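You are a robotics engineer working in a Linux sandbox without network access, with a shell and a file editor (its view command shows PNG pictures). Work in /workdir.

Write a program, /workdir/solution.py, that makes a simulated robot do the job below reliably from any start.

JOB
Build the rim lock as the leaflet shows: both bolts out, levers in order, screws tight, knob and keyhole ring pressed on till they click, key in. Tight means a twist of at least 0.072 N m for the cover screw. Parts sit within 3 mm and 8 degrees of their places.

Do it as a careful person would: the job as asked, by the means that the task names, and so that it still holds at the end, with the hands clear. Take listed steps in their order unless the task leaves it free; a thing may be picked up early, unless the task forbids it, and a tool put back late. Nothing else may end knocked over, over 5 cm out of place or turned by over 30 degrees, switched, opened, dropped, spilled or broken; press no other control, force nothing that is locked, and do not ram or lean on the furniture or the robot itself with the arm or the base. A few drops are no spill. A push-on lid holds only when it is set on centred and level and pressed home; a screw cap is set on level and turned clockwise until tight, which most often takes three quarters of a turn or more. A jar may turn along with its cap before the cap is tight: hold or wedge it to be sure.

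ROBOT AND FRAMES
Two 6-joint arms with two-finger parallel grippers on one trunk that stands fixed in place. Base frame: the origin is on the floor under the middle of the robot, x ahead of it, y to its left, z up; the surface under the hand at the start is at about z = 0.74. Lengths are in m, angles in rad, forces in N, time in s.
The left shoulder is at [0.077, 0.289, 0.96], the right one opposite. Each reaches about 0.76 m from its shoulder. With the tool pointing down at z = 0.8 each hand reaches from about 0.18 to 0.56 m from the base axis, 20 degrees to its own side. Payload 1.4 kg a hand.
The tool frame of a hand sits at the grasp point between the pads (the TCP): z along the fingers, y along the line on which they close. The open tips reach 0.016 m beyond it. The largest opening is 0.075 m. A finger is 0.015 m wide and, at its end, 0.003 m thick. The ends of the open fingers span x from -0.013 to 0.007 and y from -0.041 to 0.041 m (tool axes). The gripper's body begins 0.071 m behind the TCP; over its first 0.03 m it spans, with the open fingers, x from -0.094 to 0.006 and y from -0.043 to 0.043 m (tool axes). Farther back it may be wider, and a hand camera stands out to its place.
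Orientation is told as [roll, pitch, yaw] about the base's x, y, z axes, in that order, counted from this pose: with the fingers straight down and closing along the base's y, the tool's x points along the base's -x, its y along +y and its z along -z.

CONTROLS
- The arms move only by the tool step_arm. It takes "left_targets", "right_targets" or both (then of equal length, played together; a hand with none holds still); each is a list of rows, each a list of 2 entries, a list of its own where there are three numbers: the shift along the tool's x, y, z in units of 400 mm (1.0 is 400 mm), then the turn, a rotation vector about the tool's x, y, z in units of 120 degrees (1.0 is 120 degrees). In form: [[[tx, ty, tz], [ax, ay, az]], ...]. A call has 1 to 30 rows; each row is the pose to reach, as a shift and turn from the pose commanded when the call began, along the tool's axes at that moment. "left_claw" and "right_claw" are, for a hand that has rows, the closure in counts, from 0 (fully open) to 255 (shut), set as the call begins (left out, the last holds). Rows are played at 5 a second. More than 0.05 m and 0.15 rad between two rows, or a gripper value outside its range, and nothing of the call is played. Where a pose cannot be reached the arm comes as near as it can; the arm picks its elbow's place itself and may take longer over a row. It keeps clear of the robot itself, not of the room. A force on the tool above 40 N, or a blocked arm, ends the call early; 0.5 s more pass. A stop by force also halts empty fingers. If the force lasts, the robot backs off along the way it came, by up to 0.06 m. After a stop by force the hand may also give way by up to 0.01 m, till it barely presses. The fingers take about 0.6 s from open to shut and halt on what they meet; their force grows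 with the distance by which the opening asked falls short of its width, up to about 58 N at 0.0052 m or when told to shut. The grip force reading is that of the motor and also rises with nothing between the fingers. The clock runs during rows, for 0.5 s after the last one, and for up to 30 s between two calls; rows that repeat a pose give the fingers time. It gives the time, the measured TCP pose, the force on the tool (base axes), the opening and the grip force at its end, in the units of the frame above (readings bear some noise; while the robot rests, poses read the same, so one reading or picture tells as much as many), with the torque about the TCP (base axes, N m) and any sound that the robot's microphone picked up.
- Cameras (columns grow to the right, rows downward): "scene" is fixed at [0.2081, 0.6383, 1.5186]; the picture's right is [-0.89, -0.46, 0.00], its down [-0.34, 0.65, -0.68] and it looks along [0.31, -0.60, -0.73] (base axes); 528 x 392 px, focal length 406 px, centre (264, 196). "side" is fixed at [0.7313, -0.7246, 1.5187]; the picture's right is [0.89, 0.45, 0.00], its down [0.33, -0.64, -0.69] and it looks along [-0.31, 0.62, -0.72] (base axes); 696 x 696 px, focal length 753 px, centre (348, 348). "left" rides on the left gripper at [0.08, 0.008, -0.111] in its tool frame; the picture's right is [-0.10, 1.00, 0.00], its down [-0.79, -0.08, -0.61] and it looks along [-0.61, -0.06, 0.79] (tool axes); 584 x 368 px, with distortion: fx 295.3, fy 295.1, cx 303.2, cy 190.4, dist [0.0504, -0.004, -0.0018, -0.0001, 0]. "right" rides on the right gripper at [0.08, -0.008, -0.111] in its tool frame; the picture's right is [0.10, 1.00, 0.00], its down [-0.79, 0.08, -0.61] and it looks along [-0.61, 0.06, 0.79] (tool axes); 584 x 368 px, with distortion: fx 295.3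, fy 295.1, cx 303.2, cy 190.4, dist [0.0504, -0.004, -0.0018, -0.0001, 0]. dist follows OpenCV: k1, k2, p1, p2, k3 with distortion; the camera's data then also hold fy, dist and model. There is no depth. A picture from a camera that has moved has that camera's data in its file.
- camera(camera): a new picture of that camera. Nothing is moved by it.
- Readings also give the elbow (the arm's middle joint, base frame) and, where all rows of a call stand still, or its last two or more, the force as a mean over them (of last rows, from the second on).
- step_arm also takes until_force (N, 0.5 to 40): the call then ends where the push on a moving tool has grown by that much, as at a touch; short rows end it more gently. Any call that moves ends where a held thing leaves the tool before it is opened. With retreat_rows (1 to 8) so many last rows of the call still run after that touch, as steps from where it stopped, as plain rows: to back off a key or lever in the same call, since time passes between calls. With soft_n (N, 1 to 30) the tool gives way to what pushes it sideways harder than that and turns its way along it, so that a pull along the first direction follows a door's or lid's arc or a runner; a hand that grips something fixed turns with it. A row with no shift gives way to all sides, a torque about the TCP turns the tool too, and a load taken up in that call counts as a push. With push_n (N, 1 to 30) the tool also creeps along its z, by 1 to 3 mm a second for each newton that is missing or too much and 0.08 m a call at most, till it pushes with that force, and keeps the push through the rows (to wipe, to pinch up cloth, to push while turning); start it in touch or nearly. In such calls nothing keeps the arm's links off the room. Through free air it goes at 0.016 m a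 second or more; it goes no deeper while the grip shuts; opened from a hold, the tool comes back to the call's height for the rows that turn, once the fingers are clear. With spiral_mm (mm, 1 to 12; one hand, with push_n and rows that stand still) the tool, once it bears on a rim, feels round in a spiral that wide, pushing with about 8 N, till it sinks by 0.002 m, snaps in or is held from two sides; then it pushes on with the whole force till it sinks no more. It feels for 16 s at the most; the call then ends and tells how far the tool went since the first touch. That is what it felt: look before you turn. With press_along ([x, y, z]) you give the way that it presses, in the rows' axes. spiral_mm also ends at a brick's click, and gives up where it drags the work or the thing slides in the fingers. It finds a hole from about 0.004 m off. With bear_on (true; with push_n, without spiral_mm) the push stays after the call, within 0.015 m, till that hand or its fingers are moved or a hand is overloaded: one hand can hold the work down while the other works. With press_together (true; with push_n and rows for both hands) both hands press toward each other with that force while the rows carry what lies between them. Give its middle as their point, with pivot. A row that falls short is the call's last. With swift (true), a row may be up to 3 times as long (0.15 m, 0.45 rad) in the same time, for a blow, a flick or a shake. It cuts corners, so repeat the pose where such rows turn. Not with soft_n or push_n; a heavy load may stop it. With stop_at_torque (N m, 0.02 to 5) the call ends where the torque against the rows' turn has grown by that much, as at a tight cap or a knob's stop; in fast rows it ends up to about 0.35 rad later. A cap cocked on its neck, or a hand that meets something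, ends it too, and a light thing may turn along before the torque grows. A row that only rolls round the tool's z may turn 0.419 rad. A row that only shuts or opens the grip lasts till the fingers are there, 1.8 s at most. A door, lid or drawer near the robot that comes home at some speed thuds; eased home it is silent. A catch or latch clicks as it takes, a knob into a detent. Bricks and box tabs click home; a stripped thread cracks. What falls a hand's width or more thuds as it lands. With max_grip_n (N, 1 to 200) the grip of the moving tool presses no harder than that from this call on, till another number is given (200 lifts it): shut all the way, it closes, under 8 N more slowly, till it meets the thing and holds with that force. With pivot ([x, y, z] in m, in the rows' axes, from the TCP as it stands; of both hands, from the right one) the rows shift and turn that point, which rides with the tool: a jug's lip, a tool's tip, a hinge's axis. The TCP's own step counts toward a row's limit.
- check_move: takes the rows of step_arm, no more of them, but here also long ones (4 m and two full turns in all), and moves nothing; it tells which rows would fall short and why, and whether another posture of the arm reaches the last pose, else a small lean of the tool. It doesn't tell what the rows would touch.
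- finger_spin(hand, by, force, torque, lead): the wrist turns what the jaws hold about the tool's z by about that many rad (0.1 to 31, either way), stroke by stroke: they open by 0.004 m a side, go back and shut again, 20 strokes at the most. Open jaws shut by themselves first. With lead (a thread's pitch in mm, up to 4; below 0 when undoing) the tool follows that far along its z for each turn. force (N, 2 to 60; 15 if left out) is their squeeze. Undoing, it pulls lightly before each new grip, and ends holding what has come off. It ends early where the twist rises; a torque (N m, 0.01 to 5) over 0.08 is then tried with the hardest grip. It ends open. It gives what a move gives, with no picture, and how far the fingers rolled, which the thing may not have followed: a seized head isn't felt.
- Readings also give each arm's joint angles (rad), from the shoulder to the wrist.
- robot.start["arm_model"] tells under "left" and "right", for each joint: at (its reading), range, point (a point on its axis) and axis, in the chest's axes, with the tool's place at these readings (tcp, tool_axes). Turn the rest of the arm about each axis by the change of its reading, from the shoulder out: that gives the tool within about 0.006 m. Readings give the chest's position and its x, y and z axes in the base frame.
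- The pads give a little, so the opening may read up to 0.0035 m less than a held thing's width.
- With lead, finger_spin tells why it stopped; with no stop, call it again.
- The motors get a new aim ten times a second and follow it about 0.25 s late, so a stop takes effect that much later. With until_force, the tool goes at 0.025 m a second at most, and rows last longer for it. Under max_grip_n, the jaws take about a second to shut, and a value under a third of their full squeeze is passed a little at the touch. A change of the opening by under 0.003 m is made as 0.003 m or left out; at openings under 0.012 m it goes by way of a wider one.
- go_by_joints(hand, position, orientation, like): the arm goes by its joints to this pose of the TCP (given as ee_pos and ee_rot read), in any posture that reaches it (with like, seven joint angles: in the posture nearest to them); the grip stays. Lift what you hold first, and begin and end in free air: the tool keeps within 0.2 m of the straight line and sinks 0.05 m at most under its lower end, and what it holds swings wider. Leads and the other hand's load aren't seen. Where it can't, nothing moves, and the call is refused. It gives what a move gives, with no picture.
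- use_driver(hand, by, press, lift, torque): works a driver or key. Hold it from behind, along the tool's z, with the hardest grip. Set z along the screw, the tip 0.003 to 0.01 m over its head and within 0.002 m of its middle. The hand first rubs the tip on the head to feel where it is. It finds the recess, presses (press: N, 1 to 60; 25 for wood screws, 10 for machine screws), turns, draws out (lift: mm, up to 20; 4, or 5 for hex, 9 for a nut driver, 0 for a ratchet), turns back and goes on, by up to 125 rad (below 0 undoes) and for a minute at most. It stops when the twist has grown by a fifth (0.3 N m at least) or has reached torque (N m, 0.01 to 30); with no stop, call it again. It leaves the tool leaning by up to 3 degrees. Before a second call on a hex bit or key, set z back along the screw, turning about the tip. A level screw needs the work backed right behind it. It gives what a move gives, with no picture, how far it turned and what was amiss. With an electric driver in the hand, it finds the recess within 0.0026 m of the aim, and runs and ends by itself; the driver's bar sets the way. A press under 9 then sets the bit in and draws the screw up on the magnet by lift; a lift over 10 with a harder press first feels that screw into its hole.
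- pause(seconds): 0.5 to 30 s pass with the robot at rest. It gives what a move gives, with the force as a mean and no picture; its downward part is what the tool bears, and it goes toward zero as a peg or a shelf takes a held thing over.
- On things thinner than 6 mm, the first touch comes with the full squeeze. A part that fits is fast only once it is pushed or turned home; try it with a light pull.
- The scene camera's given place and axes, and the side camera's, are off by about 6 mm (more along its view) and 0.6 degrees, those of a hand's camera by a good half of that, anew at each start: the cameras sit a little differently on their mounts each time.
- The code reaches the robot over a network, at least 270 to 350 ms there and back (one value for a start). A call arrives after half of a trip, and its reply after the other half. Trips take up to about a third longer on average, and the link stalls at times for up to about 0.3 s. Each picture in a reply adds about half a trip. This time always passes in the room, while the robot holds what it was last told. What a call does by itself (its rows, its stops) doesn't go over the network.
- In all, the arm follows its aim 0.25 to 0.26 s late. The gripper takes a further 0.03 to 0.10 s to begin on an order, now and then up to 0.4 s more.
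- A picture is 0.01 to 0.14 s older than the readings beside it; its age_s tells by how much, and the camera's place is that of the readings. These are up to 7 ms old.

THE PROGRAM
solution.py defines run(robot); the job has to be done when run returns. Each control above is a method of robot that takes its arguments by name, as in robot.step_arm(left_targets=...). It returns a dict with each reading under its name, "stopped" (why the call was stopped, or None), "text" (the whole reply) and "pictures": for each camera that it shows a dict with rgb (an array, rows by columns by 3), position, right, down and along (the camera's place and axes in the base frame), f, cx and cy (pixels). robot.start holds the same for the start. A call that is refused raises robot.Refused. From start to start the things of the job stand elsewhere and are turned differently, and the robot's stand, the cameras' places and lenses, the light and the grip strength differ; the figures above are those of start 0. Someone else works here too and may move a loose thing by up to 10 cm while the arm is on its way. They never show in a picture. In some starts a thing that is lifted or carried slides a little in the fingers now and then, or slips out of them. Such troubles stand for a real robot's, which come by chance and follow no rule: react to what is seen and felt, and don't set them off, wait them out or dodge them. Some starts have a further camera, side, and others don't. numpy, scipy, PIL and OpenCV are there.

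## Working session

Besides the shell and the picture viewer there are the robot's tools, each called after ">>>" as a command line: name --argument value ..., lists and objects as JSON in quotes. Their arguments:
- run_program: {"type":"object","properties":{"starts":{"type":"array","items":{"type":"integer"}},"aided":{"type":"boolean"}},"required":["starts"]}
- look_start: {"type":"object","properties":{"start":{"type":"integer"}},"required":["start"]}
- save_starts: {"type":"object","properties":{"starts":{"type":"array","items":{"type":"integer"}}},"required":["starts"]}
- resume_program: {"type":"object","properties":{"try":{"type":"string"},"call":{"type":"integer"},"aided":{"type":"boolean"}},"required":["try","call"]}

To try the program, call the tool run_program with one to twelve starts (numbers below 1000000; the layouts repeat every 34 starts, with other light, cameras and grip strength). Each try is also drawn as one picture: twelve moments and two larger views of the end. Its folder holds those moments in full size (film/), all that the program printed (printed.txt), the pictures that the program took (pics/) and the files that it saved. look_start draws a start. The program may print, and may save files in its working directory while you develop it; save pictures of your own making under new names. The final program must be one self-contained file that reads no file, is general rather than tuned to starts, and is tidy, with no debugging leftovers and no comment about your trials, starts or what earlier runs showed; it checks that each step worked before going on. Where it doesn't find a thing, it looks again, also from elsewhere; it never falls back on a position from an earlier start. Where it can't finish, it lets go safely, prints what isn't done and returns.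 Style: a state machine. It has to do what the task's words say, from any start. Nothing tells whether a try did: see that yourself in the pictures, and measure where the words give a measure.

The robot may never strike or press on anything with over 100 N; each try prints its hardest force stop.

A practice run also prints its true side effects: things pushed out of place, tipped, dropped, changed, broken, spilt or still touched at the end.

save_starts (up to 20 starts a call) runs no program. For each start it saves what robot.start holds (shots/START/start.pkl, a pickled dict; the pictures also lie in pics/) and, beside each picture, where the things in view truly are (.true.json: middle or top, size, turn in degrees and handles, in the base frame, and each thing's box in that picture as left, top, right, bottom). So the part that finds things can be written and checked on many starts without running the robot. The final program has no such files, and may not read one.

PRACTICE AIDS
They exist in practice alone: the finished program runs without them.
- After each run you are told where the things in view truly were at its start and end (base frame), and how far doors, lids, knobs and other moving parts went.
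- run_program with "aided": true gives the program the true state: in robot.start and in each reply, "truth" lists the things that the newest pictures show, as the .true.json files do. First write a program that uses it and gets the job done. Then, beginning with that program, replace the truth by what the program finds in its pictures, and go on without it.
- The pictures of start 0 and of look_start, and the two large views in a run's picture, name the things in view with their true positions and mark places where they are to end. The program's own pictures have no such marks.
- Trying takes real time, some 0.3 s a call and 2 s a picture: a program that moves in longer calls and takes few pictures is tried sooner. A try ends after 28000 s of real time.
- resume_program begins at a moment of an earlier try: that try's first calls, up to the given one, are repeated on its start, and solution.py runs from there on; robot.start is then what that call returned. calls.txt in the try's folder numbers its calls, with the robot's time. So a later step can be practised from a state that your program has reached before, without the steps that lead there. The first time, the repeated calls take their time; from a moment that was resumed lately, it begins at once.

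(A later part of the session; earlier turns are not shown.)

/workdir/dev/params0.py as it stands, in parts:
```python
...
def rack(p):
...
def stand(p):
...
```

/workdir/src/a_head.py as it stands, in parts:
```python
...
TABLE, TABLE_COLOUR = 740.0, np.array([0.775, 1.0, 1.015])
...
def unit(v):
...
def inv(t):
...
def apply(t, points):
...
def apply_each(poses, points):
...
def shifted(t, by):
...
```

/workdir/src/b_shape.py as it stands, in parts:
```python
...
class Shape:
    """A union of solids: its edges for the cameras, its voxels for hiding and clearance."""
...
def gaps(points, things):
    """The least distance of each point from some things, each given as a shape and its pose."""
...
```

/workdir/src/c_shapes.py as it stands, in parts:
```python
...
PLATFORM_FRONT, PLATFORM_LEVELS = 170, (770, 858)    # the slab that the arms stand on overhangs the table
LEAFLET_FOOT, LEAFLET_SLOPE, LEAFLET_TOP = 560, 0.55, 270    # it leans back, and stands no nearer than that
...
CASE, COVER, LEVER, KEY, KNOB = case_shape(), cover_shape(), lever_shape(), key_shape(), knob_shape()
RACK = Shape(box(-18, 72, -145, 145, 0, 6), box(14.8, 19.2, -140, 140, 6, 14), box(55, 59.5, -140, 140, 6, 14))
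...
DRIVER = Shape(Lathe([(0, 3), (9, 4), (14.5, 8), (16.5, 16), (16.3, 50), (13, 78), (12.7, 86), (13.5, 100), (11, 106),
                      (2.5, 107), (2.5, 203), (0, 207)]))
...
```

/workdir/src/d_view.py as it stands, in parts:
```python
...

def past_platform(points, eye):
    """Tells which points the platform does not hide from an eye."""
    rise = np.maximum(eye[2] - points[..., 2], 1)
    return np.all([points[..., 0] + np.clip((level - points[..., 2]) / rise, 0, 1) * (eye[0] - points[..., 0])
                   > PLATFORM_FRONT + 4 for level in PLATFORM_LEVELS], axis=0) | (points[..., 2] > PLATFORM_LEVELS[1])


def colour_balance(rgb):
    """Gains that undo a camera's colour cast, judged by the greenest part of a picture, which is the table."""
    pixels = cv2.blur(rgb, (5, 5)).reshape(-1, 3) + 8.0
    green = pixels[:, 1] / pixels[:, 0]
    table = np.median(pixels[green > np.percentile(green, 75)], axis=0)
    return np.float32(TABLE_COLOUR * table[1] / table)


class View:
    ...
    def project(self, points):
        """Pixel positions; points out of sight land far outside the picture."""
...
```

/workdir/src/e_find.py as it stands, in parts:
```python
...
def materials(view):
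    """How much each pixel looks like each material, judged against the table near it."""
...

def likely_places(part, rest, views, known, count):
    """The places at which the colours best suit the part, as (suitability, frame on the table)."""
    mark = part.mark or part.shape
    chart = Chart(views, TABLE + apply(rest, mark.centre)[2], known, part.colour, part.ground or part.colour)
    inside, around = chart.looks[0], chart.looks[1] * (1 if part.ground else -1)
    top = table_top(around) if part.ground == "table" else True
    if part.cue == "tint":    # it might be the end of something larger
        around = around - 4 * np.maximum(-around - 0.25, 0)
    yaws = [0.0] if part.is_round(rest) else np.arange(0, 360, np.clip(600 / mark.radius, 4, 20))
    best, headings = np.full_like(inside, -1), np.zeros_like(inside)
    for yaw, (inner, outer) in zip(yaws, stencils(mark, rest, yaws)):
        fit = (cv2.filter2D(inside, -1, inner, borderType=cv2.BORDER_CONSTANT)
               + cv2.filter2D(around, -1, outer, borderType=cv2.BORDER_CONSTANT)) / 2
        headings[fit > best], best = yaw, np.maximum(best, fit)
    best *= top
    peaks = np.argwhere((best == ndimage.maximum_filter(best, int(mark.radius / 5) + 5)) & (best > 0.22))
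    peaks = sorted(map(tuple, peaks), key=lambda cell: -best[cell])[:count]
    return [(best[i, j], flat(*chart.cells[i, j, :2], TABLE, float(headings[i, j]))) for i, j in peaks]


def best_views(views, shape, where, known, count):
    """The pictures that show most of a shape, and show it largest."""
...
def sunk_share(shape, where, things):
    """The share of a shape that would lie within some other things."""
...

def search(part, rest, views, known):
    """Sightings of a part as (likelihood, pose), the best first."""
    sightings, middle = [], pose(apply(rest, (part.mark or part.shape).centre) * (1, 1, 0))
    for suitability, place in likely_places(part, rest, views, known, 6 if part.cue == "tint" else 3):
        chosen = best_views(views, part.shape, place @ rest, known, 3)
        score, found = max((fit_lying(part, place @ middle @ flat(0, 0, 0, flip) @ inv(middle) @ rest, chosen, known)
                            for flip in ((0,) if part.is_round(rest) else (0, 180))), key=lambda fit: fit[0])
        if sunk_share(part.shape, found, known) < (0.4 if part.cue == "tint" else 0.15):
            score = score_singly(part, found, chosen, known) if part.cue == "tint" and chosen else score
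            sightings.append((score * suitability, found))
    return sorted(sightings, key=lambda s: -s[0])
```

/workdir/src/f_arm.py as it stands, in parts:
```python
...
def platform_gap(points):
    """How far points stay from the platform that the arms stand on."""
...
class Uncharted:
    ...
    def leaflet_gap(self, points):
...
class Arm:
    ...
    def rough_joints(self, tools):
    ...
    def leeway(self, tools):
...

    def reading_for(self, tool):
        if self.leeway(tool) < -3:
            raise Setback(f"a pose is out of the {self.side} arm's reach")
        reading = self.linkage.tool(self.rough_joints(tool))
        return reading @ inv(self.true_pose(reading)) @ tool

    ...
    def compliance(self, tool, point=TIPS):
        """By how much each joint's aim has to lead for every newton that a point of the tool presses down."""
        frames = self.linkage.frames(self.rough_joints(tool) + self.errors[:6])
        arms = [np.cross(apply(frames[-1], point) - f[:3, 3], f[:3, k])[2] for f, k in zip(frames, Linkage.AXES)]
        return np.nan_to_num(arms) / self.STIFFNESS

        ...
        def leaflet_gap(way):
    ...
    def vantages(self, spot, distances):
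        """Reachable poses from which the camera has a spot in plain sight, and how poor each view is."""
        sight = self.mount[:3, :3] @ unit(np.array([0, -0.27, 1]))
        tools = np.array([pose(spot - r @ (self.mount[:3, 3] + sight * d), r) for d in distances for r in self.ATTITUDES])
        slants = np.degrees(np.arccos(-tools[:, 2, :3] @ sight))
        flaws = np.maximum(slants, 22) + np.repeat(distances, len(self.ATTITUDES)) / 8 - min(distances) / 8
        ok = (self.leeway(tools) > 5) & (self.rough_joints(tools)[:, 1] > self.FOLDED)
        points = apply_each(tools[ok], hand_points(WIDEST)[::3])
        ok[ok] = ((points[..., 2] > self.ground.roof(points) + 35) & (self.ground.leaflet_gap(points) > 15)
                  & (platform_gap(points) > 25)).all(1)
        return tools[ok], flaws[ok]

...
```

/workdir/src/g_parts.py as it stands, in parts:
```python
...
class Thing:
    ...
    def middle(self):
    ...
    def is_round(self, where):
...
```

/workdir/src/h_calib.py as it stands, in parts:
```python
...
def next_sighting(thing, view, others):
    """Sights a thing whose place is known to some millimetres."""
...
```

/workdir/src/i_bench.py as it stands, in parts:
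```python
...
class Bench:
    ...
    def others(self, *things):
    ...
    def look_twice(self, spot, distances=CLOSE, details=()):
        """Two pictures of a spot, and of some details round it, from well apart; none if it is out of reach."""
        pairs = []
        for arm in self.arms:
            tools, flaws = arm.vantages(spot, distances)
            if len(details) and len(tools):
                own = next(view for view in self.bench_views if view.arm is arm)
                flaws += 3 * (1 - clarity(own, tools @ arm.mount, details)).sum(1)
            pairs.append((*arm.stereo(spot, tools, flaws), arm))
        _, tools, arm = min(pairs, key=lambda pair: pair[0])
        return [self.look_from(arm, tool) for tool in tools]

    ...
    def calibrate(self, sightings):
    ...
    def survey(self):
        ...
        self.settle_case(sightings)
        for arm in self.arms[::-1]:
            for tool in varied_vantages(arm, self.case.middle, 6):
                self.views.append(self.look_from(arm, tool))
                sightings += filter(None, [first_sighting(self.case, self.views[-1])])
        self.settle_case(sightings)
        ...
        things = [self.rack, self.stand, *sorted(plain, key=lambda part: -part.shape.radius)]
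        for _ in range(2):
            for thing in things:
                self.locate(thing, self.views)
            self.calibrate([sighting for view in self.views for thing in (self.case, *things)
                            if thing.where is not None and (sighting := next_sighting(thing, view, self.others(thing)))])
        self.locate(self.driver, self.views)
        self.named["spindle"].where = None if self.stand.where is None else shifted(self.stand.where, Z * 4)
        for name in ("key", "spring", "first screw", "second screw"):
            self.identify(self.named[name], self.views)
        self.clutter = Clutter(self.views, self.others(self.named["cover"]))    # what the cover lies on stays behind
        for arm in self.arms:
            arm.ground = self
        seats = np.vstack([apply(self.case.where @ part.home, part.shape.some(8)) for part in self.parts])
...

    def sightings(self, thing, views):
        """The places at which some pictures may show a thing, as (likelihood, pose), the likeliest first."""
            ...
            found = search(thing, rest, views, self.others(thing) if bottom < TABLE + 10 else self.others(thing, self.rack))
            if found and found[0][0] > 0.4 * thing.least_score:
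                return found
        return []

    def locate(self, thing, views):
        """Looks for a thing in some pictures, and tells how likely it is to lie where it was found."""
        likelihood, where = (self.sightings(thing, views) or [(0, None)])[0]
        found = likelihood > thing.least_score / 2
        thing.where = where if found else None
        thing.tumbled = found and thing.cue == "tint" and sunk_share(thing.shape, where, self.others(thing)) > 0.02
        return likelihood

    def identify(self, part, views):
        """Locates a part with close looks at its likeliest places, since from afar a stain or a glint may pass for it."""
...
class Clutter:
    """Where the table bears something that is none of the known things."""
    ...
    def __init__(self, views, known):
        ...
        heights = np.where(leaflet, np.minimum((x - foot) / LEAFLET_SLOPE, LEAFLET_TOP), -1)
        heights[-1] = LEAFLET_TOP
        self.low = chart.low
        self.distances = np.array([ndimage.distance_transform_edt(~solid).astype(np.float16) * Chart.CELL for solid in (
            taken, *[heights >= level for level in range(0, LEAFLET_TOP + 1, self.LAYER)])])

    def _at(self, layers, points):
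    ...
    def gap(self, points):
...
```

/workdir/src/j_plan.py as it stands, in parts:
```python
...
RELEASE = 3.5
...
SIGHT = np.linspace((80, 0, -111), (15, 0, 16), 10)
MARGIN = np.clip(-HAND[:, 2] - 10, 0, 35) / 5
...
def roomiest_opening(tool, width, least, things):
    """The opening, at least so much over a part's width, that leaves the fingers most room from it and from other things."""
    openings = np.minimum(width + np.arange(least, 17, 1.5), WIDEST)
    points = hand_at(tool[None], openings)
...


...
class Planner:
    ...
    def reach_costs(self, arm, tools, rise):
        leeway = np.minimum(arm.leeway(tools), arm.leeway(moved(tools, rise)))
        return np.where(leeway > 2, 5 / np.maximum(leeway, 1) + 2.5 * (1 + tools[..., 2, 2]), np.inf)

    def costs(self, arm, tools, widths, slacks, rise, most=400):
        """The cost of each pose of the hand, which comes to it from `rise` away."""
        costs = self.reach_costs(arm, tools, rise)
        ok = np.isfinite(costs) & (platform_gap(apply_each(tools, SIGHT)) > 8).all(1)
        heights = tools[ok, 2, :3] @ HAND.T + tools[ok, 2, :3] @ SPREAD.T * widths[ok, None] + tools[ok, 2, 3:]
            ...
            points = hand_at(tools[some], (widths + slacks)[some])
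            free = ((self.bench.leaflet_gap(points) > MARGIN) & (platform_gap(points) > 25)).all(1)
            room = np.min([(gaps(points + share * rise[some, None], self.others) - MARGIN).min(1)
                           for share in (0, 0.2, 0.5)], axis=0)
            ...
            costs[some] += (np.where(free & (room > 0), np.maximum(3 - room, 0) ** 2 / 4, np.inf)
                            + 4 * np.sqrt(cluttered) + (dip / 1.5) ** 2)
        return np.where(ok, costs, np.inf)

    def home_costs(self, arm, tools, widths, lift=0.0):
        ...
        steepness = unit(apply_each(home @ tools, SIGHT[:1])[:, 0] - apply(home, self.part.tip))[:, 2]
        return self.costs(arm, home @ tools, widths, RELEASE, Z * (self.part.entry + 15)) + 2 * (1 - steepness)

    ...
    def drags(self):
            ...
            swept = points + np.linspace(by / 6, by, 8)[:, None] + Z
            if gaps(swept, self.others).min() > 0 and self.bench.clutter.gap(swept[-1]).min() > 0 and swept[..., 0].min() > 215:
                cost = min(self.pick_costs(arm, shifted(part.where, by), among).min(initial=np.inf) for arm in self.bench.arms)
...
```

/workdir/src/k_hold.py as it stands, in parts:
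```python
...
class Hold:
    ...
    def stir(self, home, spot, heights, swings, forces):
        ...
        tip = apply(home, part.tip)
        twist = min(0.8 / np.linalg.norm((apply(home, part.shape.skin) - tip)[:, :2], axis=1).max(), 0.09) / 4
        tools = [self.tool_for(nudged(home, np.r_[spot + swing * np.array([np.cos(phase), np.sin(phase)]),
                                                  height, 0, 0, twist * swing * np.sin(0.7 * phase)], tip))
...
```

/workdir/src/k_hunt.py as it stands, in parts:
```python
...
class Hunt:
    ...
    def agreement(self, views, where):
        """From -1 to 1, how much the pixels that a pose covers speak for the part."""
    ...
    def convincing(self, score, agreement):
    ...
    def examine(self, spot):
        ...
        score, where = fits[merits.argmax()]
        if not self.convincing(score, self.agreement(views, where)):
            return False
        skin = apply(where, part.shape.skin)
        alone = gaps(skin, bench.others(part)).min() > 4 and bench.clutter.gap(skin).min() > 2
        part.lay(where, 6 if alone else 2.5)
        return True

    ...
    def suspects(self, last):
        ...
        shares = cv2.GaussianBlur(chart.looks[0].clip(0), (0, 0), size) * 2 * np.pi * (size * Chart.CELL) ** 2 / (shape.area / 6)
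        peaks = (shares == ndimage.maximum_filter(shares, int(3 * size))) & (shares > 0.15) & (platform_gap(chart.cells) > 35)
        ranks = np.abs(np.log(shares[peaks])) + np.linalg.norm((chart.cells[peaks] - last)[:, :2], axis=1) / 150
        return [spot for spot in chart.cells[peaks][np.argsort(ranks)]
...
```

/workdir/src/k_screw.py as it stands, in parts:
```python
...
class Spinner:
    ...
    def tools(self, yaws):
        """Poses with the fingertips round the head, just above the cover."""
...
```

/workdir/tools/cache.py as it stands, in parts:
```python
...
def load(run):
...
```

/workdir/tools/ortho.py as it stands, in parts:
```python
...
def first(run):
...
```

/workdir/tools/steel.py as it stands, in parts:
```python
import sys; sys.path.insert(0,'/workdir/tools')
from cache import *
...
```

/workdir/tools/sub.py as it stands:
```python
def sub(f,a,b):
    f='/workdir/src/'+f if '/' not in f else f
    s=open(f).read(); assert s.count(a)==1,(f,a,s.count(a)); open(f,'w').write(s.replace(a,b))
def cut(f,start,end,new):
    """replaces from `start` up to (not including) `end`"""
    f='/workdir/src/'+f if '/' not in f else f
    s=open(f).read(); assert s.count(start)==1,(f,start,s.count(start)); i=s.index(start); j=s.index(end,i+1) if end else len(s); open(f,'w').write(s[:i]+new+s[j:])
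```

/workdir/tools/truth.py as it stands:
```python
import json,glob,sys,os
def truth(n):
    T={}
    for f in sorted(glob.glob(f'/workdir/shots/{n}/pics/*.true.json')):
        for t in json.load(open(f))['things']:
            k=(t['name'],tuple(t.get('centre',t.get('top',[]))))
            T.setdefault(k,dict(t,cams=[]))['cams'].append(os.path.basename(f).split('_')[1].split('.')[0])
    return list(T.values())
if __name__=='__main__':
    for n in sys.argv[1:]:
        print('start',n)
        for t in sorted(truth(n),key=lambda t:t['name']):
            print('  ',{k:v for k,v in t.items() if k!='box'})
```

```bash
cd /workdir && cat > /tmp/e2.py <<'EOF'
import sys; sys.path.insert(0,'/workdir/tools')
from sub import *
cut('d_view.py','def past_platform(points, eye):','def colour_balance','''def past_platform(points, eyes):
    """Tells which points the platform does not hide."""
    sights = (eyes - points)[..., 0] / np.maximum((eyes - points)[..., 2], 1)
    crossings = [points[..., 0] + sights * np.maximum(np.minimum(level, eyes[..., 2]) - points[..., 2], 0)
                 for level in PLATFORM_LEVELS]
    return (np.minimum(*crossings) > PLATFORM_FRONT + 4) | (points[..., 2] > PLATFORM_LEVELS[1])


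''')
sub('f_arm.py','''        ok = (self.leeway(tools) > 5) & (self.rough_joints(tools)[:, 1] > self.FOLDED)
''','''        ok = ((self.leeway(tools) > 5) & (self.rough_joints(tools)[:, 1] > self.FOLDED)
              & past_platform(spot - 10 * X, (tools @ self.mount)[:, :3, 3]))
''')
# ---- reach
cut('f_arm.py','    def reading_for(self, tool):','        if self.leeway(tool) < -3','''    def drawn_in(self, tool):
        """A pose, or one a little nearer to the shoulder if the arm is too short for it."""
        inward = unit((self.linkage.base - tool[:3, 3]) * (1, 1, 0))
        nearer = (shifted(tool, by * inward) for by in range(16))
        return next((near for near in nearer if self.rough_joints(near)[2] > self.linkage.STRETCHED + 0.02), tool)

    def reading_for(self, tool):
        tool = self.drawn_in(tool)
''')
sub('f_arm.py','''self.rough_joints(tool) + self.errors[:6])''','''self.rough_joints(self.drawn_in(tool)) + self.errors[:6])''')
sub('j_plan.py','''        return np.where(leeway > 2, 5 / np.maximum(leeway, 1) + 2.5 * (1 + tools[..., 2, 2]), np.inf)''',
'''        strain = 1 / np.maximum(leeway, 1)
        return np.where(leeway > 2, 4 * strain + 30 * strain ** 2 + 2.5 * (1 + tools[..., 2, 2]), np.inf)''')
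sub('j_plan.py','''        return self.costs(arm, home @ tools, widths, RELEASE, Z * (self.part.entry + 15)) + 2 * (1 - steepness)''',
'''        return (self.costs(arm, home @ tools, widths, RELEASE, Z * (self.part.entry + 15)) + 2 * (1 - steepness)
                + 30 / np.maximum(arm.leeway(home @ tools), 1) ** 2)''')
sub('j_plan.py','np.arange(least, 17, 1.5)','np.arange(least, max(17, least + 1), 1.5)')
sub('j_plan.py','''(platform_gap(apply_each(tools, SIGHT)) > 8).all(1)''','''(platform_gap(apply_each(tools, SIGHT)) > 0).all(1)''')
sub('j_plan.py','''            free = ((self.bench.leaflet_gap(points) > MARGIN) & (platform_gap(points) > 25)).all(1)
''','''            spare = (platform_gap(points) - 2 * MARGIN).min(1)
            free = (self.bench.leaflet_gap(points) > MARGIN).all(1) & (spare > 2)
''')
sub('j_plan.py','''                            + 4 * np.sqrt(cluttered) + (dip / 1.5) ** 2)''','''                            + 4 * np.sqrt(cluttered) + (dip / 1.5) ** 2 + (np.maximum(14 - spare, 0) / 4) ** 2)''')
sub('j_plan.py','''self.bench.clutter.gap(swept[-1]).min() > 0 and swept[..., 0].min() > 215:''','''self.bench.clutter.gap(swept[-1]).min() > 0 and swept[-1, :, 0].min() > 215:''')
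sub('k_hold.py','''        twist = min(0.8 / np.linalg.norm((apply(home, part.shape.skin) - tip)[:, :2], axis=1).max(), 0.09) / 4
''','''        span = np.linalg.norm((apply(home, part.shape.skin) - tip)[:, :2], axis=1).max()
        twist = 0 if part.is_round(home) else min(0.8 / span, 0.09) / 4
''')
# ---- where things may lie
sub('e_find.py','def likely_places(part, rest, views, known, count):','def likely_places(part, rest, views, known, count, possible=None):')
sub('e_find.py','''    best *= top
''','''    best *= top & (possible(chart.cells) if possible else True)
''')
sub('e_find.py','def search(part, rest, views, known):','def search(part, rest, views, known, possible):')
sub('e_find.py','6 if part.cue == "tint" else 3):','6 if part.cue == "tint" else 3, possible):')
cut('i_bench.py','    def sightings(self, thing, views):','            if found and','''    def off_leaflet(self, points):
        return self.clutter is None or self.leaflet_gap(points * (1, 1, 0) + TABLE * Z) > 6

    def on_rack(self, points):
        return self.rack.where is not None and gaps(points, [(RACK, self.rack.where)]) < Shape.REACH

    def sightings(self, thing, views):
        """The places at which some pictures may show a thing, as (likelihood, pose), the likeliest first."""
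        for rest in thing.rests:
            if apply(rest, np.vstack(thing.shape.corners))[:, 2].min() < 10:
                found = search(thing, rest, views, self.others(thing), self.off_leaflet)
            else:
                found = search(thing, rest, views, self.others(thing, self.rack), self.on_rack)
''')
cut('i_bench.py','        for _ in range(2):\n            for thing in things:','        for arm in self.arms:\n            arm.ground','''        for _ in range(2):
            for thing in things:
                self.locate(thing, self.views)
            self.calibrate([sighting for view in self.views for thing in (self.case, *things)
                            if thing.where is not None and (sighting := next_sighting(thing, view, self.others(thing)))])
            self.clutter = Clutter(self.views, [(shape, where) for shape, where in self.others() if shape.radius > 50])
        self.locate(self.driver, self.views)
        self.named["spindle"].where = None if self.stand.where is None else shifted(self.stand.where, Z * 4)
        for name in ("key", "spring", "first screw", "second screw"):
            self.identify(self.named[name], self.views)
        self.clutter = Clutter(self.views, self.others())
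''')
sub('i_bench.py','''        heights[-1] = LEAFLET_TOP
''','''        heights[-1] = LEAFLET_TOP
        for shape, where in known:
            if shape is COVER:    # what it lies on stays behind
                taken |= (np.abs(apply(inv(where), chart.cells)[..., :2]) < shape.high[:2]).all(-1)
''')
sub('k_hunt.py''','''        peaks = (shares == ndimage.maximum_filter(shares, int(3 * size))) & (shares > 0.15) & (platform_gap(chart.cells) > 35)
''','''        shares *= self.bench.off_leaflet(chart.cells) & (platform_gap(chart.cells) > -5)
        peaks = (shares == ndimage.maximum_filter(shares, int(3 * size))) & (shares > 0.15)
''')
sub('k_hunt.py','''        if not self.convincing(score, self.agreement(views, where)):
            return False
        skin = apply(where, part.shape.skin)
''','''        skin = apply(where, part.shape.skin)
        if not (self.convincing(score, self.agreement(views, where)) and bench.off_leaflet(skin.mean(0))):
            return False
''')
EOF
python3 /tmp/e2.py && python3 tools/mk.py && cat tools/layouts.py tools/steel.py tools/surveyed.py
```

```text
155255
from offline import *
CASES=pickle.load(open('/workdir/dev/cases.pkl','rb')); CASES[23]=(520,-95,90); CASES[29]=(450,-140,90)
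LEAF=pickle.load(open('/workdir/dev/leaflets.pkl','rb'))
def fake_clutter(n):
    c=Clutter.__new__(Clutter); b=LEAF[n].copy(); b[:,:150]&=False; b[:,-150:]&=False; b=ndimage.binary_dilation(b,iterations=3); c.low=np.array([150.,-600.])
    b[:25]=True; vars(c).update(__import__('oldclutter').upgrade(dict(low=c.low,to_any=1-b*1)))
    return c
def layout(n):
    r=R(); r.start=pickle.load(open(f'/workdir/shots/{n}/start.pkl','rb')); B=Bench([Arm(r,s) for s in('right','left')]); B.clutter=fake_clutter(n)
    rng=np.random.default_rng(n); T=truth(n); used=[]
    lev=[t for t in T if 'lever' in t['name']]; yaw=lev[0]['yaw']+180
    B.case.where=flat(*CASES[n][:2],TABLE,CASES[n][2])
    for p in B.parts:
        ts=[t for t in T if t['name']==NAMES.get(p.name,p.name.replace(' lever',' lock lever')) and t not in used]
        if not ts: continue
        t=ts[0]; used.append(t); y=t['yaw']+{'follower':90}.get(p.name,180)
        if p.name in('key','first screw','second screw'): y=rng.uniform(0,360)
        W=flat(0,0,TABLE,y)@p.rests[0]; d=np.array(t['centre'])*1000-apply(W,p.shape.centre)
        p.where=shifted(W,d*(1,1,p.name in('cover','spindle')))
    B.rack.where=shifted(B.named['blue lever'].where,-14*Z); B.stand.where=shifted(B.named['spindle'].where,-4*Z)
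    return B
def att(T): 
    z=T[:3,2]; return '%2.0f°'%np.degrees(np.arccos(-z[2]))
import sys; sys.path.insert(0,'/workdir/tools')
from cache import *
for run in sys.argv[1:]:
    B=load(run); out=[]
    for n in ('key','spring','first screw','second screw'): B.named[n].where=None
    for n in ('key','spring','first screw','second screw'):
        p=B.named[n]; l=B.locate(p,B.views); o=B.old[n]
        out.append('%s %.2f %s%s'%(n[:3],l,'None' if p.where is None else ('new%s'%p.middle[:2].round() if o is None else '%.0f'%np.linalg.norm(p.middle-apply(o,p.shape.centre))),' T%.2f'%sunk_share(p.shape,p.where,B.others(p)) if p.tumbled else ''))
    print(run,' | '.join(out),flush=True)
"""surveyed.py RUN…: what the survey found, against the truth"""
import sys; sys.path.insert(0,'/workdir/tools')
from snap import *
from truth import truth
import glob,os
TN={'deadbolt':'brass deadbolt','latch':'bevelled brass bolt','follower':'brass follower','spring':'latch spring','cover':'black lock cover','first screw':'cover screw','second screw':'cover screw','spindle':'square spindle','rose':'brass knob rose','keyhole ring':'keyhole','knob':'white china knob','key':'long bit key'}
for run in sys.argv[1:]:
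    run=os.path.basename(run)
    calls=sorted(int(os.path.basename(f)[:-4]) for f in glob.glob(f'/workdir/runs/{run}/snap/*.pkl'))
    job=load_snap(run,calls[1]); B=job.bench
    T=truth(int(run.split('start')[1])%34); P={}
    for p in B.parts: P[p.name]=[np.array(t['centre'])*1000 for t in T if TN.get(p.name,p.name.replace(' lever',' lock lever')) in t['name']]
    pairs=[(P[p.name][0],p.middle) for p in B.parts if len(P[p.name])==1 and p.where is not None]
    a,b=(np.array([complex(*x[k][:2]) for x in pairs]) for k in(0,1)); ok=abs(b-a-np.median((b-a).real)-1j*np.median((b-a).imag))<15
    c=np.polyfit(a[ok],b[ok],1); f=lambda p:(lambda z:np.array([z.real,z.imag]))(np.polyval(c,complex(*p[:2])))
    print(run,calls[1],'driver',B.driver.where is not None and B.driver.middle[:2].round(),' '.join('%s:%s'%(p.name.replace(' lever','').replace(' ','_'),'None' if p.where is None else '?%s'%p.middle[:2].round() if not P[p.name] else round(min(np.linalg.norm(p.middle[:2]-f(q)) for q in P[p.name]))) for p in B.parts))
```

```bash
cd /workdir && export OMP_NUM_THREADS=1 && cat > tools/relocate.py <<'EOF'
import sys; sys.path.insert(0,'/workdir/tools')
from cache import *
for run in sys.argv[1:]:
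    t0=time.time(); B=load(run); out=[]
    B.clutter=Clutter(B.views,[(s,w) for s,w in B.others() if s.radius>50 and s is not DRIVER])
    foot=[(lambda g:(g<=0).any() and int(560+2*(g<=0).argmax()))(B.leaflet_gap(np.c_[np.arange(560,826,2),np.full(133,y),np.full(133,TABLE)])) for y in range(-400,401,100)]
    steel=('key','spring','first screw','second screw')
    for n in steel: B.named[n].where=None
    for n in ('red lever','yellow lever','green lever','blue lever','white lever','knob','keyhole ring',*steel):
        p=B.named[n]; l=B.locate(p,B.views); o=B.old[n]
        d='None' if p.where is None else 'new%s'%p.middle[:2].round() if o is None or np.linalg.norm(p.middle-apply(o,p.shape.centre))>5 else '=' 
        out.append('%s %.2f %s'%(n[:3],l,d))
    print(run,foot,' | '.join(out),'%.0fs'%(time.time()-t0),flush=True)
EOF
timeout 560 python3 tools/relocate.py 047_start134 047_start143 047_start145 047_start138 047_start142 047_start136
```

```text
047_start134 [np.False_, np.False_, np.False_, 578, 576, 570, 570, np.False_, np.False_] red 0.39 = | yel 0.55 = | gre 0.45 = | blu 0.51 = | whi 0.48 = | kno 0.45 = | key 0.52 = | key 0.45 = | spr 0.09 new[178.  30.] | fir 0.19 new[400. 465.] | sec 0.17 new[408. 296.] 33s
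047_start143 [np.False_, 632, 630, 628, 626, np.False_, np.False_, np.False_, 774] red 0.39 = | yel 0.35 = | gre 0.43 = | blu 0.37 = | whi 0.23 new[365.  41.] | kno 0.48 = | key 0.49 = | key 0.33 = | spr 0.07 None | fir 0.21 = | sec 0.20 = 28s
047_start145 [np.False_, 706, 708, 716, 726, 738, np.False_, np.False_, np.False_] red 0.47 = | yel 0.43 = | gre 0.44 = | blu 0.41 = | whi 0.43 = | kno 0.40 = | key 0.46 = | key 0.37 = | spr 0.00 None | fir 0.26 = | sec 0.16 = 30s
047_start138 [np.False_, 666, 658, 646, 640, np.False_, np.False_, np.False_, 784] red 0.48 = | yel 0.36 = | gre 0.40 = | blu 0.48 = | whi 0.41 = | kno 0.48 = | key 0.65 = | key 0.32 = | spr 0.21 = | fir 0.18 = | sec 0.15 = 32s
047_start142 [696, 690, 682, 680, np.False_, np.False_, np.False_, np.False_, np.False_] red 0.53 = | yel 0.47 = | gre 0.36 = | blu 0.49 = | whi 0.52 = | kno 0.61 = | key 0.58 = | key 0.17 = | spr 0.12 = | fir 0.23 = | sec 0.16 = 31s
047_start136 [722, 724, 728, 730, np.False_, np.False_, np.False_, np.False_, np.False_] red 0.45 = | yel 0.54 = | gre 0.41 = | blu 0.40 = | whi 0.52 = | kno 0.43 = | key 0.59 = | key 0.42 = | spr 0.29 = | fir 0.20 = | sec 0.19 = 35s
```

```bash
cd /workdir && export OMP_NUM_THREADS=1 && python3 tools/truth.py 7 | cut -c1-150 && timeout 200 python3 tools/surveyed.py 047_start143; cat > /tmp/t.py <<'EOF'
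import sys; sys.path.insert(0,'/workdir/tools')
from cache import *
B=load('047_start143'); B.clutter=Clutter(B.views,[(s,w) for s,w in B.others() if s.radius>50 and s is not DRIVER])
print(B.old['spring'], len(B.views))
p=B.named['spring']
for l,w in B.sightings(p,B.views): print(round(l,3),w[:3,3].round())
for s,w in likely_places(p,p.rests[0],B.views,B.others(p),8,B.off_leaflet): print(round(s,2),w[:3,3].round())
EOF
timeout 200 python3 /tmp/t.py
```

```text
start 7
   {'name': 'bevelled brass bolt', 'centre': [0.315, -0.451, 0.748], 'size': [0.145, 0.02, 0.016], 'yaw': 90.0, 'tilt': 0, 'foot_top_z': [0.74, 0.756]
   {'name': 'black lock cover', 'centre': [0.527, -0.388, 0.761], 'size': [0.15, 0.112, 0.014], 'yaw': 35.0, 'tilt': 0, 'foot_top_z': [0.754, 0.768], 
   {'name': 'blue lock lever', 'centre': [0.445, 0.04, 0.755], 'size': [0.073, 0.028, 0.003], 'yaw': -90.0, 'tilt': 0, 'foot_top_z': [0.754, 0.757], '
   {'name': 'brass deadbolt', 'centre': [0.34, 0.164, 0.749], 'size': [0.116, 0.024, 0.019], 'yaw': -101.0, 'tilt': 0, 'foot_top_z': [0.74, 0.759], 'c
   {'name': 'brass follower', 'centre': [0.238, -0.209, 0.749], 'size': [0.018, 0.04, 0.018], 'yaw': 137.0, 'tilt': 0, 'foot_top_z': [0.74, 0.758], 'c
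   {'name': 'brass knob rose', 'centre': [0.622, 0.203, 0.744], 'size': [0.046, 0.046, 0.008], 'yaw': 168.0, 'tilt': 0, 'foot_top_z': [0.74, 0.748], '
   {'name': 'cover screw', 'centre': [0.245, 0.097, 0.743], 'size': [0.009, 0.009, 0.018], 'yaw': 166.0, 'tilt': 80, 'foot_top_z': [0.736, 0.751], 'ca
   {'name': 'cover screw', 'centre': [0.241, 0.183, 0.743], 'size': [0.009, 0.009, 0.018], 'yaw': -164.0, 'tilt': 80, 'foot_top_z': [0.736, 0.751], 'c
   {'name': 'green lock lever', 'centre': [0.561, 0.04, 0.755], 'size': [0.073, 0.028, 0.003], 'yaw': -90.0, 'tilt': 0, 'foot_top_z': [0.754, 0.757], 
   {'name': 'latch spring', 'centre': [0.323, -0.095, 0.746], 'size': [0.027, 0.012, 0.012], 'yaw': -167.0, 'tilt': 0, 'foot_top_z': [0.74, 0.752], 'c
   {'name': 'long bit key', 'centre': [0.553, -0.103, 0.743], 'size': [0.032, 0.014, 0.085], 'yaw': -178.0, 'tilt': 97, 'foot_top_z': [0.731, 0.755], 
   {'name': 'red lock lever', 'centre': [0.503, 0.04, 0.755], 'size': [0.073, 0.028, 0.003], 'yaw': -90.0, 'tilt': 0, 'foot_top_z': [0.754, 0.757], 'c
   {'name': 'square spindle', 'centre': [0.488, 0.219, 0.771], 'size': [0.008, 0.008, 0.054], 'yaw': -87.0, 'tilt': 0, 'foot_top_z': [0.744, 0.798], '
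   {'name': 'white china knob', 'centre': [0.411, 0.306, 0.764], 'size': [0.049, 0.049, 0.048], 'yaw': 7.0, 'tilt': 0, 'foot_top_z': [0.74, 0.788], 'c
   {'name': 'white lock lever', 'centre': [0.387, 0.04, 0.755], 'size': [0.073, 0.028, 0.003], 'yaw': -90.0, 'tilt': 0, 'foot_top_z': [0.754, 0.757], 
   {'name': 'yellow lock lever', 'centre': [0.329, 0.04, 0.755], 'size': [0.073, 0.028, 0.003], 'yaw': -90.0, 'tilt': 0, 'foot_top_z': [0.754, 0.757],
047_start143 162 driver [ 472. -543.] deadbolt:0 red:0 yellow:0 green:0 blue:1 white:276 latch:1 follower:1 spring:2 cover:0 first_screw:1 second_screw:2 spindle:0 rose:1 keyhole_ring:?[ 300. -341.] knob:0 key:1
[[ -0.    -0.08   1.   306.86]
 [ -0.     1.     0.08 -93.85]
 [ -1.     0.    -0.   744.14]
 [  0.     0.     0.     1.  ]] 46
0.073 [305. -94. 745.]
0.051 [ 539. -125.  743.]
0.04 [670. 367. 746.]
0.02 [463. 382. 746.]
0.011 [290. 369. 746.]
0.011 [ 229. -151.  746.]
0.33 [ 230. -156.  740.]
0.32 [460. 382. 740.]
0.3 [286. 370. 740.]
0.3 [ 540. -126.  740.]
0.29 [304. -94. 740.]
0.28 [664. 366. 740.]
0.26 [ 558. -556.  740.]
0.26 [674. 220. 740.]
```

```bash
cd /workdir && export OMP_NUM_THREADS=1 && cat > /tmp/t.py <<'EOF'
import sys; sys.path.insert(0,'/workdir/tools')
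from cache import *
B=load('047_start143'); p=B.named['spring']
vs=best_views(B.views,p.shape,B.old['spring'],B.others(p),6); tiles=[]
for v in vs:
    u,w=v.project(B.old['spring'][:3,3]).astype(int); v.materials=materials(v)
    pad=lambda a:np.pad(a,[(60,60),(60,60)]+[(0,0)]*(a.ndim-2))[w:w+120,u:u+120]
    a=pad(v.rgb)[:,:,::-1]; m=np.dstack([pad(v.materials['steel'])*255]*3).astype(np.uint8)
    tiles.append(cv2.resize(np.vstack([a,m]),None,fx=2,fy=2,interpolation=cv2.INTER_NEAREST))
cv2.imwrite('/tmp/a.png',np.hstack(tiles))
EOF
rm -f /tmp/a.png; timeout 200 python3 /tmp/t.py
```

```text
(no output)
```

View /tmp/a.png

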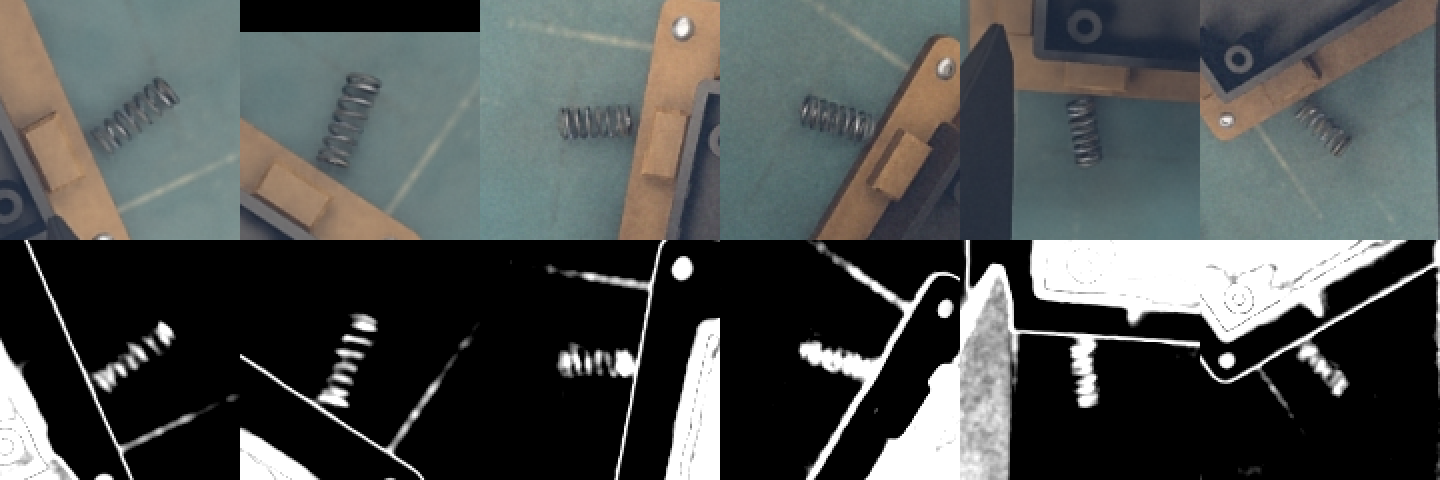

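```bash
cd /workdir && export OMP_NUM_THREADS=1 && cat > /tmp/e3.py <<'EOF'
import sys; sys.path.insert(0,'/workdir/tools')
from sub import *
sub('i_bench.py','''        likelihood, where = (self.sightings(thing, views) or [(0, None)])[0]
        found = likelihood > thing.least_score / 2
        thing.where = where if found else None
        thing.tumbled = found and thing.cue == "tint" and sunk_share(thing.shape, where, self.others(thing)) > 0.02
''','''        likelihood, thing.where = (self.sightings(thing, views) or [(0, None)])[0]
        thing.tumbled = likelihood > 0 and thing.cue == "tint" and sunk_share(thing.shape, thing.where, self.others(thing)) > 0.02
''')
EOF
python3 /tmp/e3.py; cat > /tmp/t.py <<'EOF'
import re,glob
for f in sorted(glob.glob('/workdir/runs/0[34]*/log.txt')):
    L=open(f).read().split('\n')
    for i,l in enumerate(L):
        if ' plan ' in l and 'lever' in next((x for x in L[i::-1] if '==' in x),''):
            m=re.search(r'plan (\w+) cost ([\d.]+) width ([\d.]+) at (\[.*?\]) tilt (\S+) (\w+)',l)
            if not m or (m[6]=='direct' and float(m[2])<5.5): continue
            if m[3]=='28' and float(m[2])<8: continue
            nxt=next((x for x in L[i+1:] if 'SETBACK' in x or ('==' in x and not ' pick ' in x and not ' drag ' in x)),'')
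            print(f.split('/')[3],m[1][0],m[2],'w'+m[3],m[4],m[5],m[6],'->',nxt[12:95].split('(real')[0])
EOF
python3 /tmp/t.py | tail -70
```

```text
036_start110 l 8.7 w43.8 [582.4 175.9 755.6] 23° relay -> == set_down green lever 
036_start110 r 9.5 w19.2 [433.2 -166.6 776.2] 61° relay -> SETBACK pick blue lever Setback('the blue lever is not where it was')
036_start110 l 10.3 w3 [433.7 -165.5 776.2] 40° handover -> SETBACK pick blue lever Setback('the blue lever is not where it was')
036_start110 r 10.1 w28 [383.5 -232.8 754.0] 15° relay -> SETBACK pick blue lever Setback('the blue lever is not where it was')
036_start113 l 9.2 w43.8 [626.4 40.8 755.4] 45° relay -> == set_down green lever 
044_start120 r 8.1 w43.8 [591.6 -30.5 755.3] 30° relay -> == set_down green lever 
044_start130 l 8.0 w43.8 [606.9 79.5 755.5] 30° relay -> == set_down red lever 
044_start130 l 9.3 w43.8 [664.9 78.3 755.4] 45° relay -> == set_down green lever 
044_start130 l 12.2 w19.2 [481.3 87.1 755.8] 45° handover -> SETBACK pick white lever Setback('stopped in row 1 (left hand): the held thing left
044_start131 l 8.0 w43.8 [636.6 243.0 755.6] 30° relay -> SETBACK pick green lever Setback('the fingers missed the green lever')
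044_start131 l 6.9 w19.2 [630.4 243.9 753.5] 26° relay -> == set_down green lever 
044_start132 l 8.6 w43.8 [621.3 74.0 755.5] 38° relay -> == set_down green lever 
044_start132 r 27.1 w0.0 [339.2 -111.1 740.5] 3° drag -> == find green lever 
047_start135 l 9.6 w8 [598.5 72.1 755.4] 30° relay -> == set_down green lever 
047_start135 r 7.9 w8 [274.9 -68.9 740.7] 15° relay -> == set_down green lever 
047_start137 l 9.6 w8 [613.5 111.5 755.4] 30° relay -> == set_down green lever 
047_start141 l 9.1 w8 [622.2 97.1 755.4] 30° relay -> SETBACK pick green lever Setback('something is in the way of the left hand')
047_start142 l 10.2 w8 [622.6 -1.4 755.5] 37° relay -> SETBACK pick green lever Setback('something is in the way of the left hand')
047_start142 l 11.3 w19.2 [621.1 3.2 755.5] 47° relay -> == set_down green lever 
047_start143 r 9.3 w8 [619.2 -71.6 755.5] 30° relay -> SETBACK pick white lever Setback('the white lever is not where it was')
047_start143 r 10.9 w28 [628.4 -75.4 753.6] 54° relay -> SETBACK pick white lever Setback('the white lever is not where it was')
047_start143 l 12.5 w3 [624.0 -67.5 754.1] 52° handover -> SETBACK pick white lever Setback('the fingers missed the white lever')
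047_start143 r 17.4 w28 [633.7 -69.1 753.5] 55° handover -> SETBACK pick white lever Setback('the fingers missed the white lever')
047_start143 l 19.1 w28 [636.0 -77.0 754.2] 57° handover -> SETBACK pick white lever Setback('the fingers missed the white lever')
047_start143 r 6.6 w0.0 [644.8 -76.7 751.5] 29° drag -> SETBACK drag white lever Setback('the white lever is not where it was')
047_start143 l 19.9 w28 [641.8 -74.6 756.1] 56° handover -> SETBACK pick white lever Setback('the fingers missed the white lever')
047_start143 r 13.6 w3 [635.6 -75.3 766.6] 36° handover -> SETBACK pick white lever Setback('the fingers missed the white lever')
047_start143 r 7.6 w0.0 [644.4 -69.8 755.4] 41° drag -> == give_up white lever 
047_start144 l 10.0 w8 [583.3 173.9 755.4] 23° relay -> SETBACK pick green lever Setback('the fingers missed the green lever')
047_start145 l 9.7 w8 [609.4 101.5 755.4] 30° relay -> SETBACK pick green lever Setback('something is in the way of the left hand')
047_start145 l 10.0 w19.2 [610.0 101.9 755.5] 21° relay -> SETBACK pick green lever Setback('the fingers missed the green lever')
```

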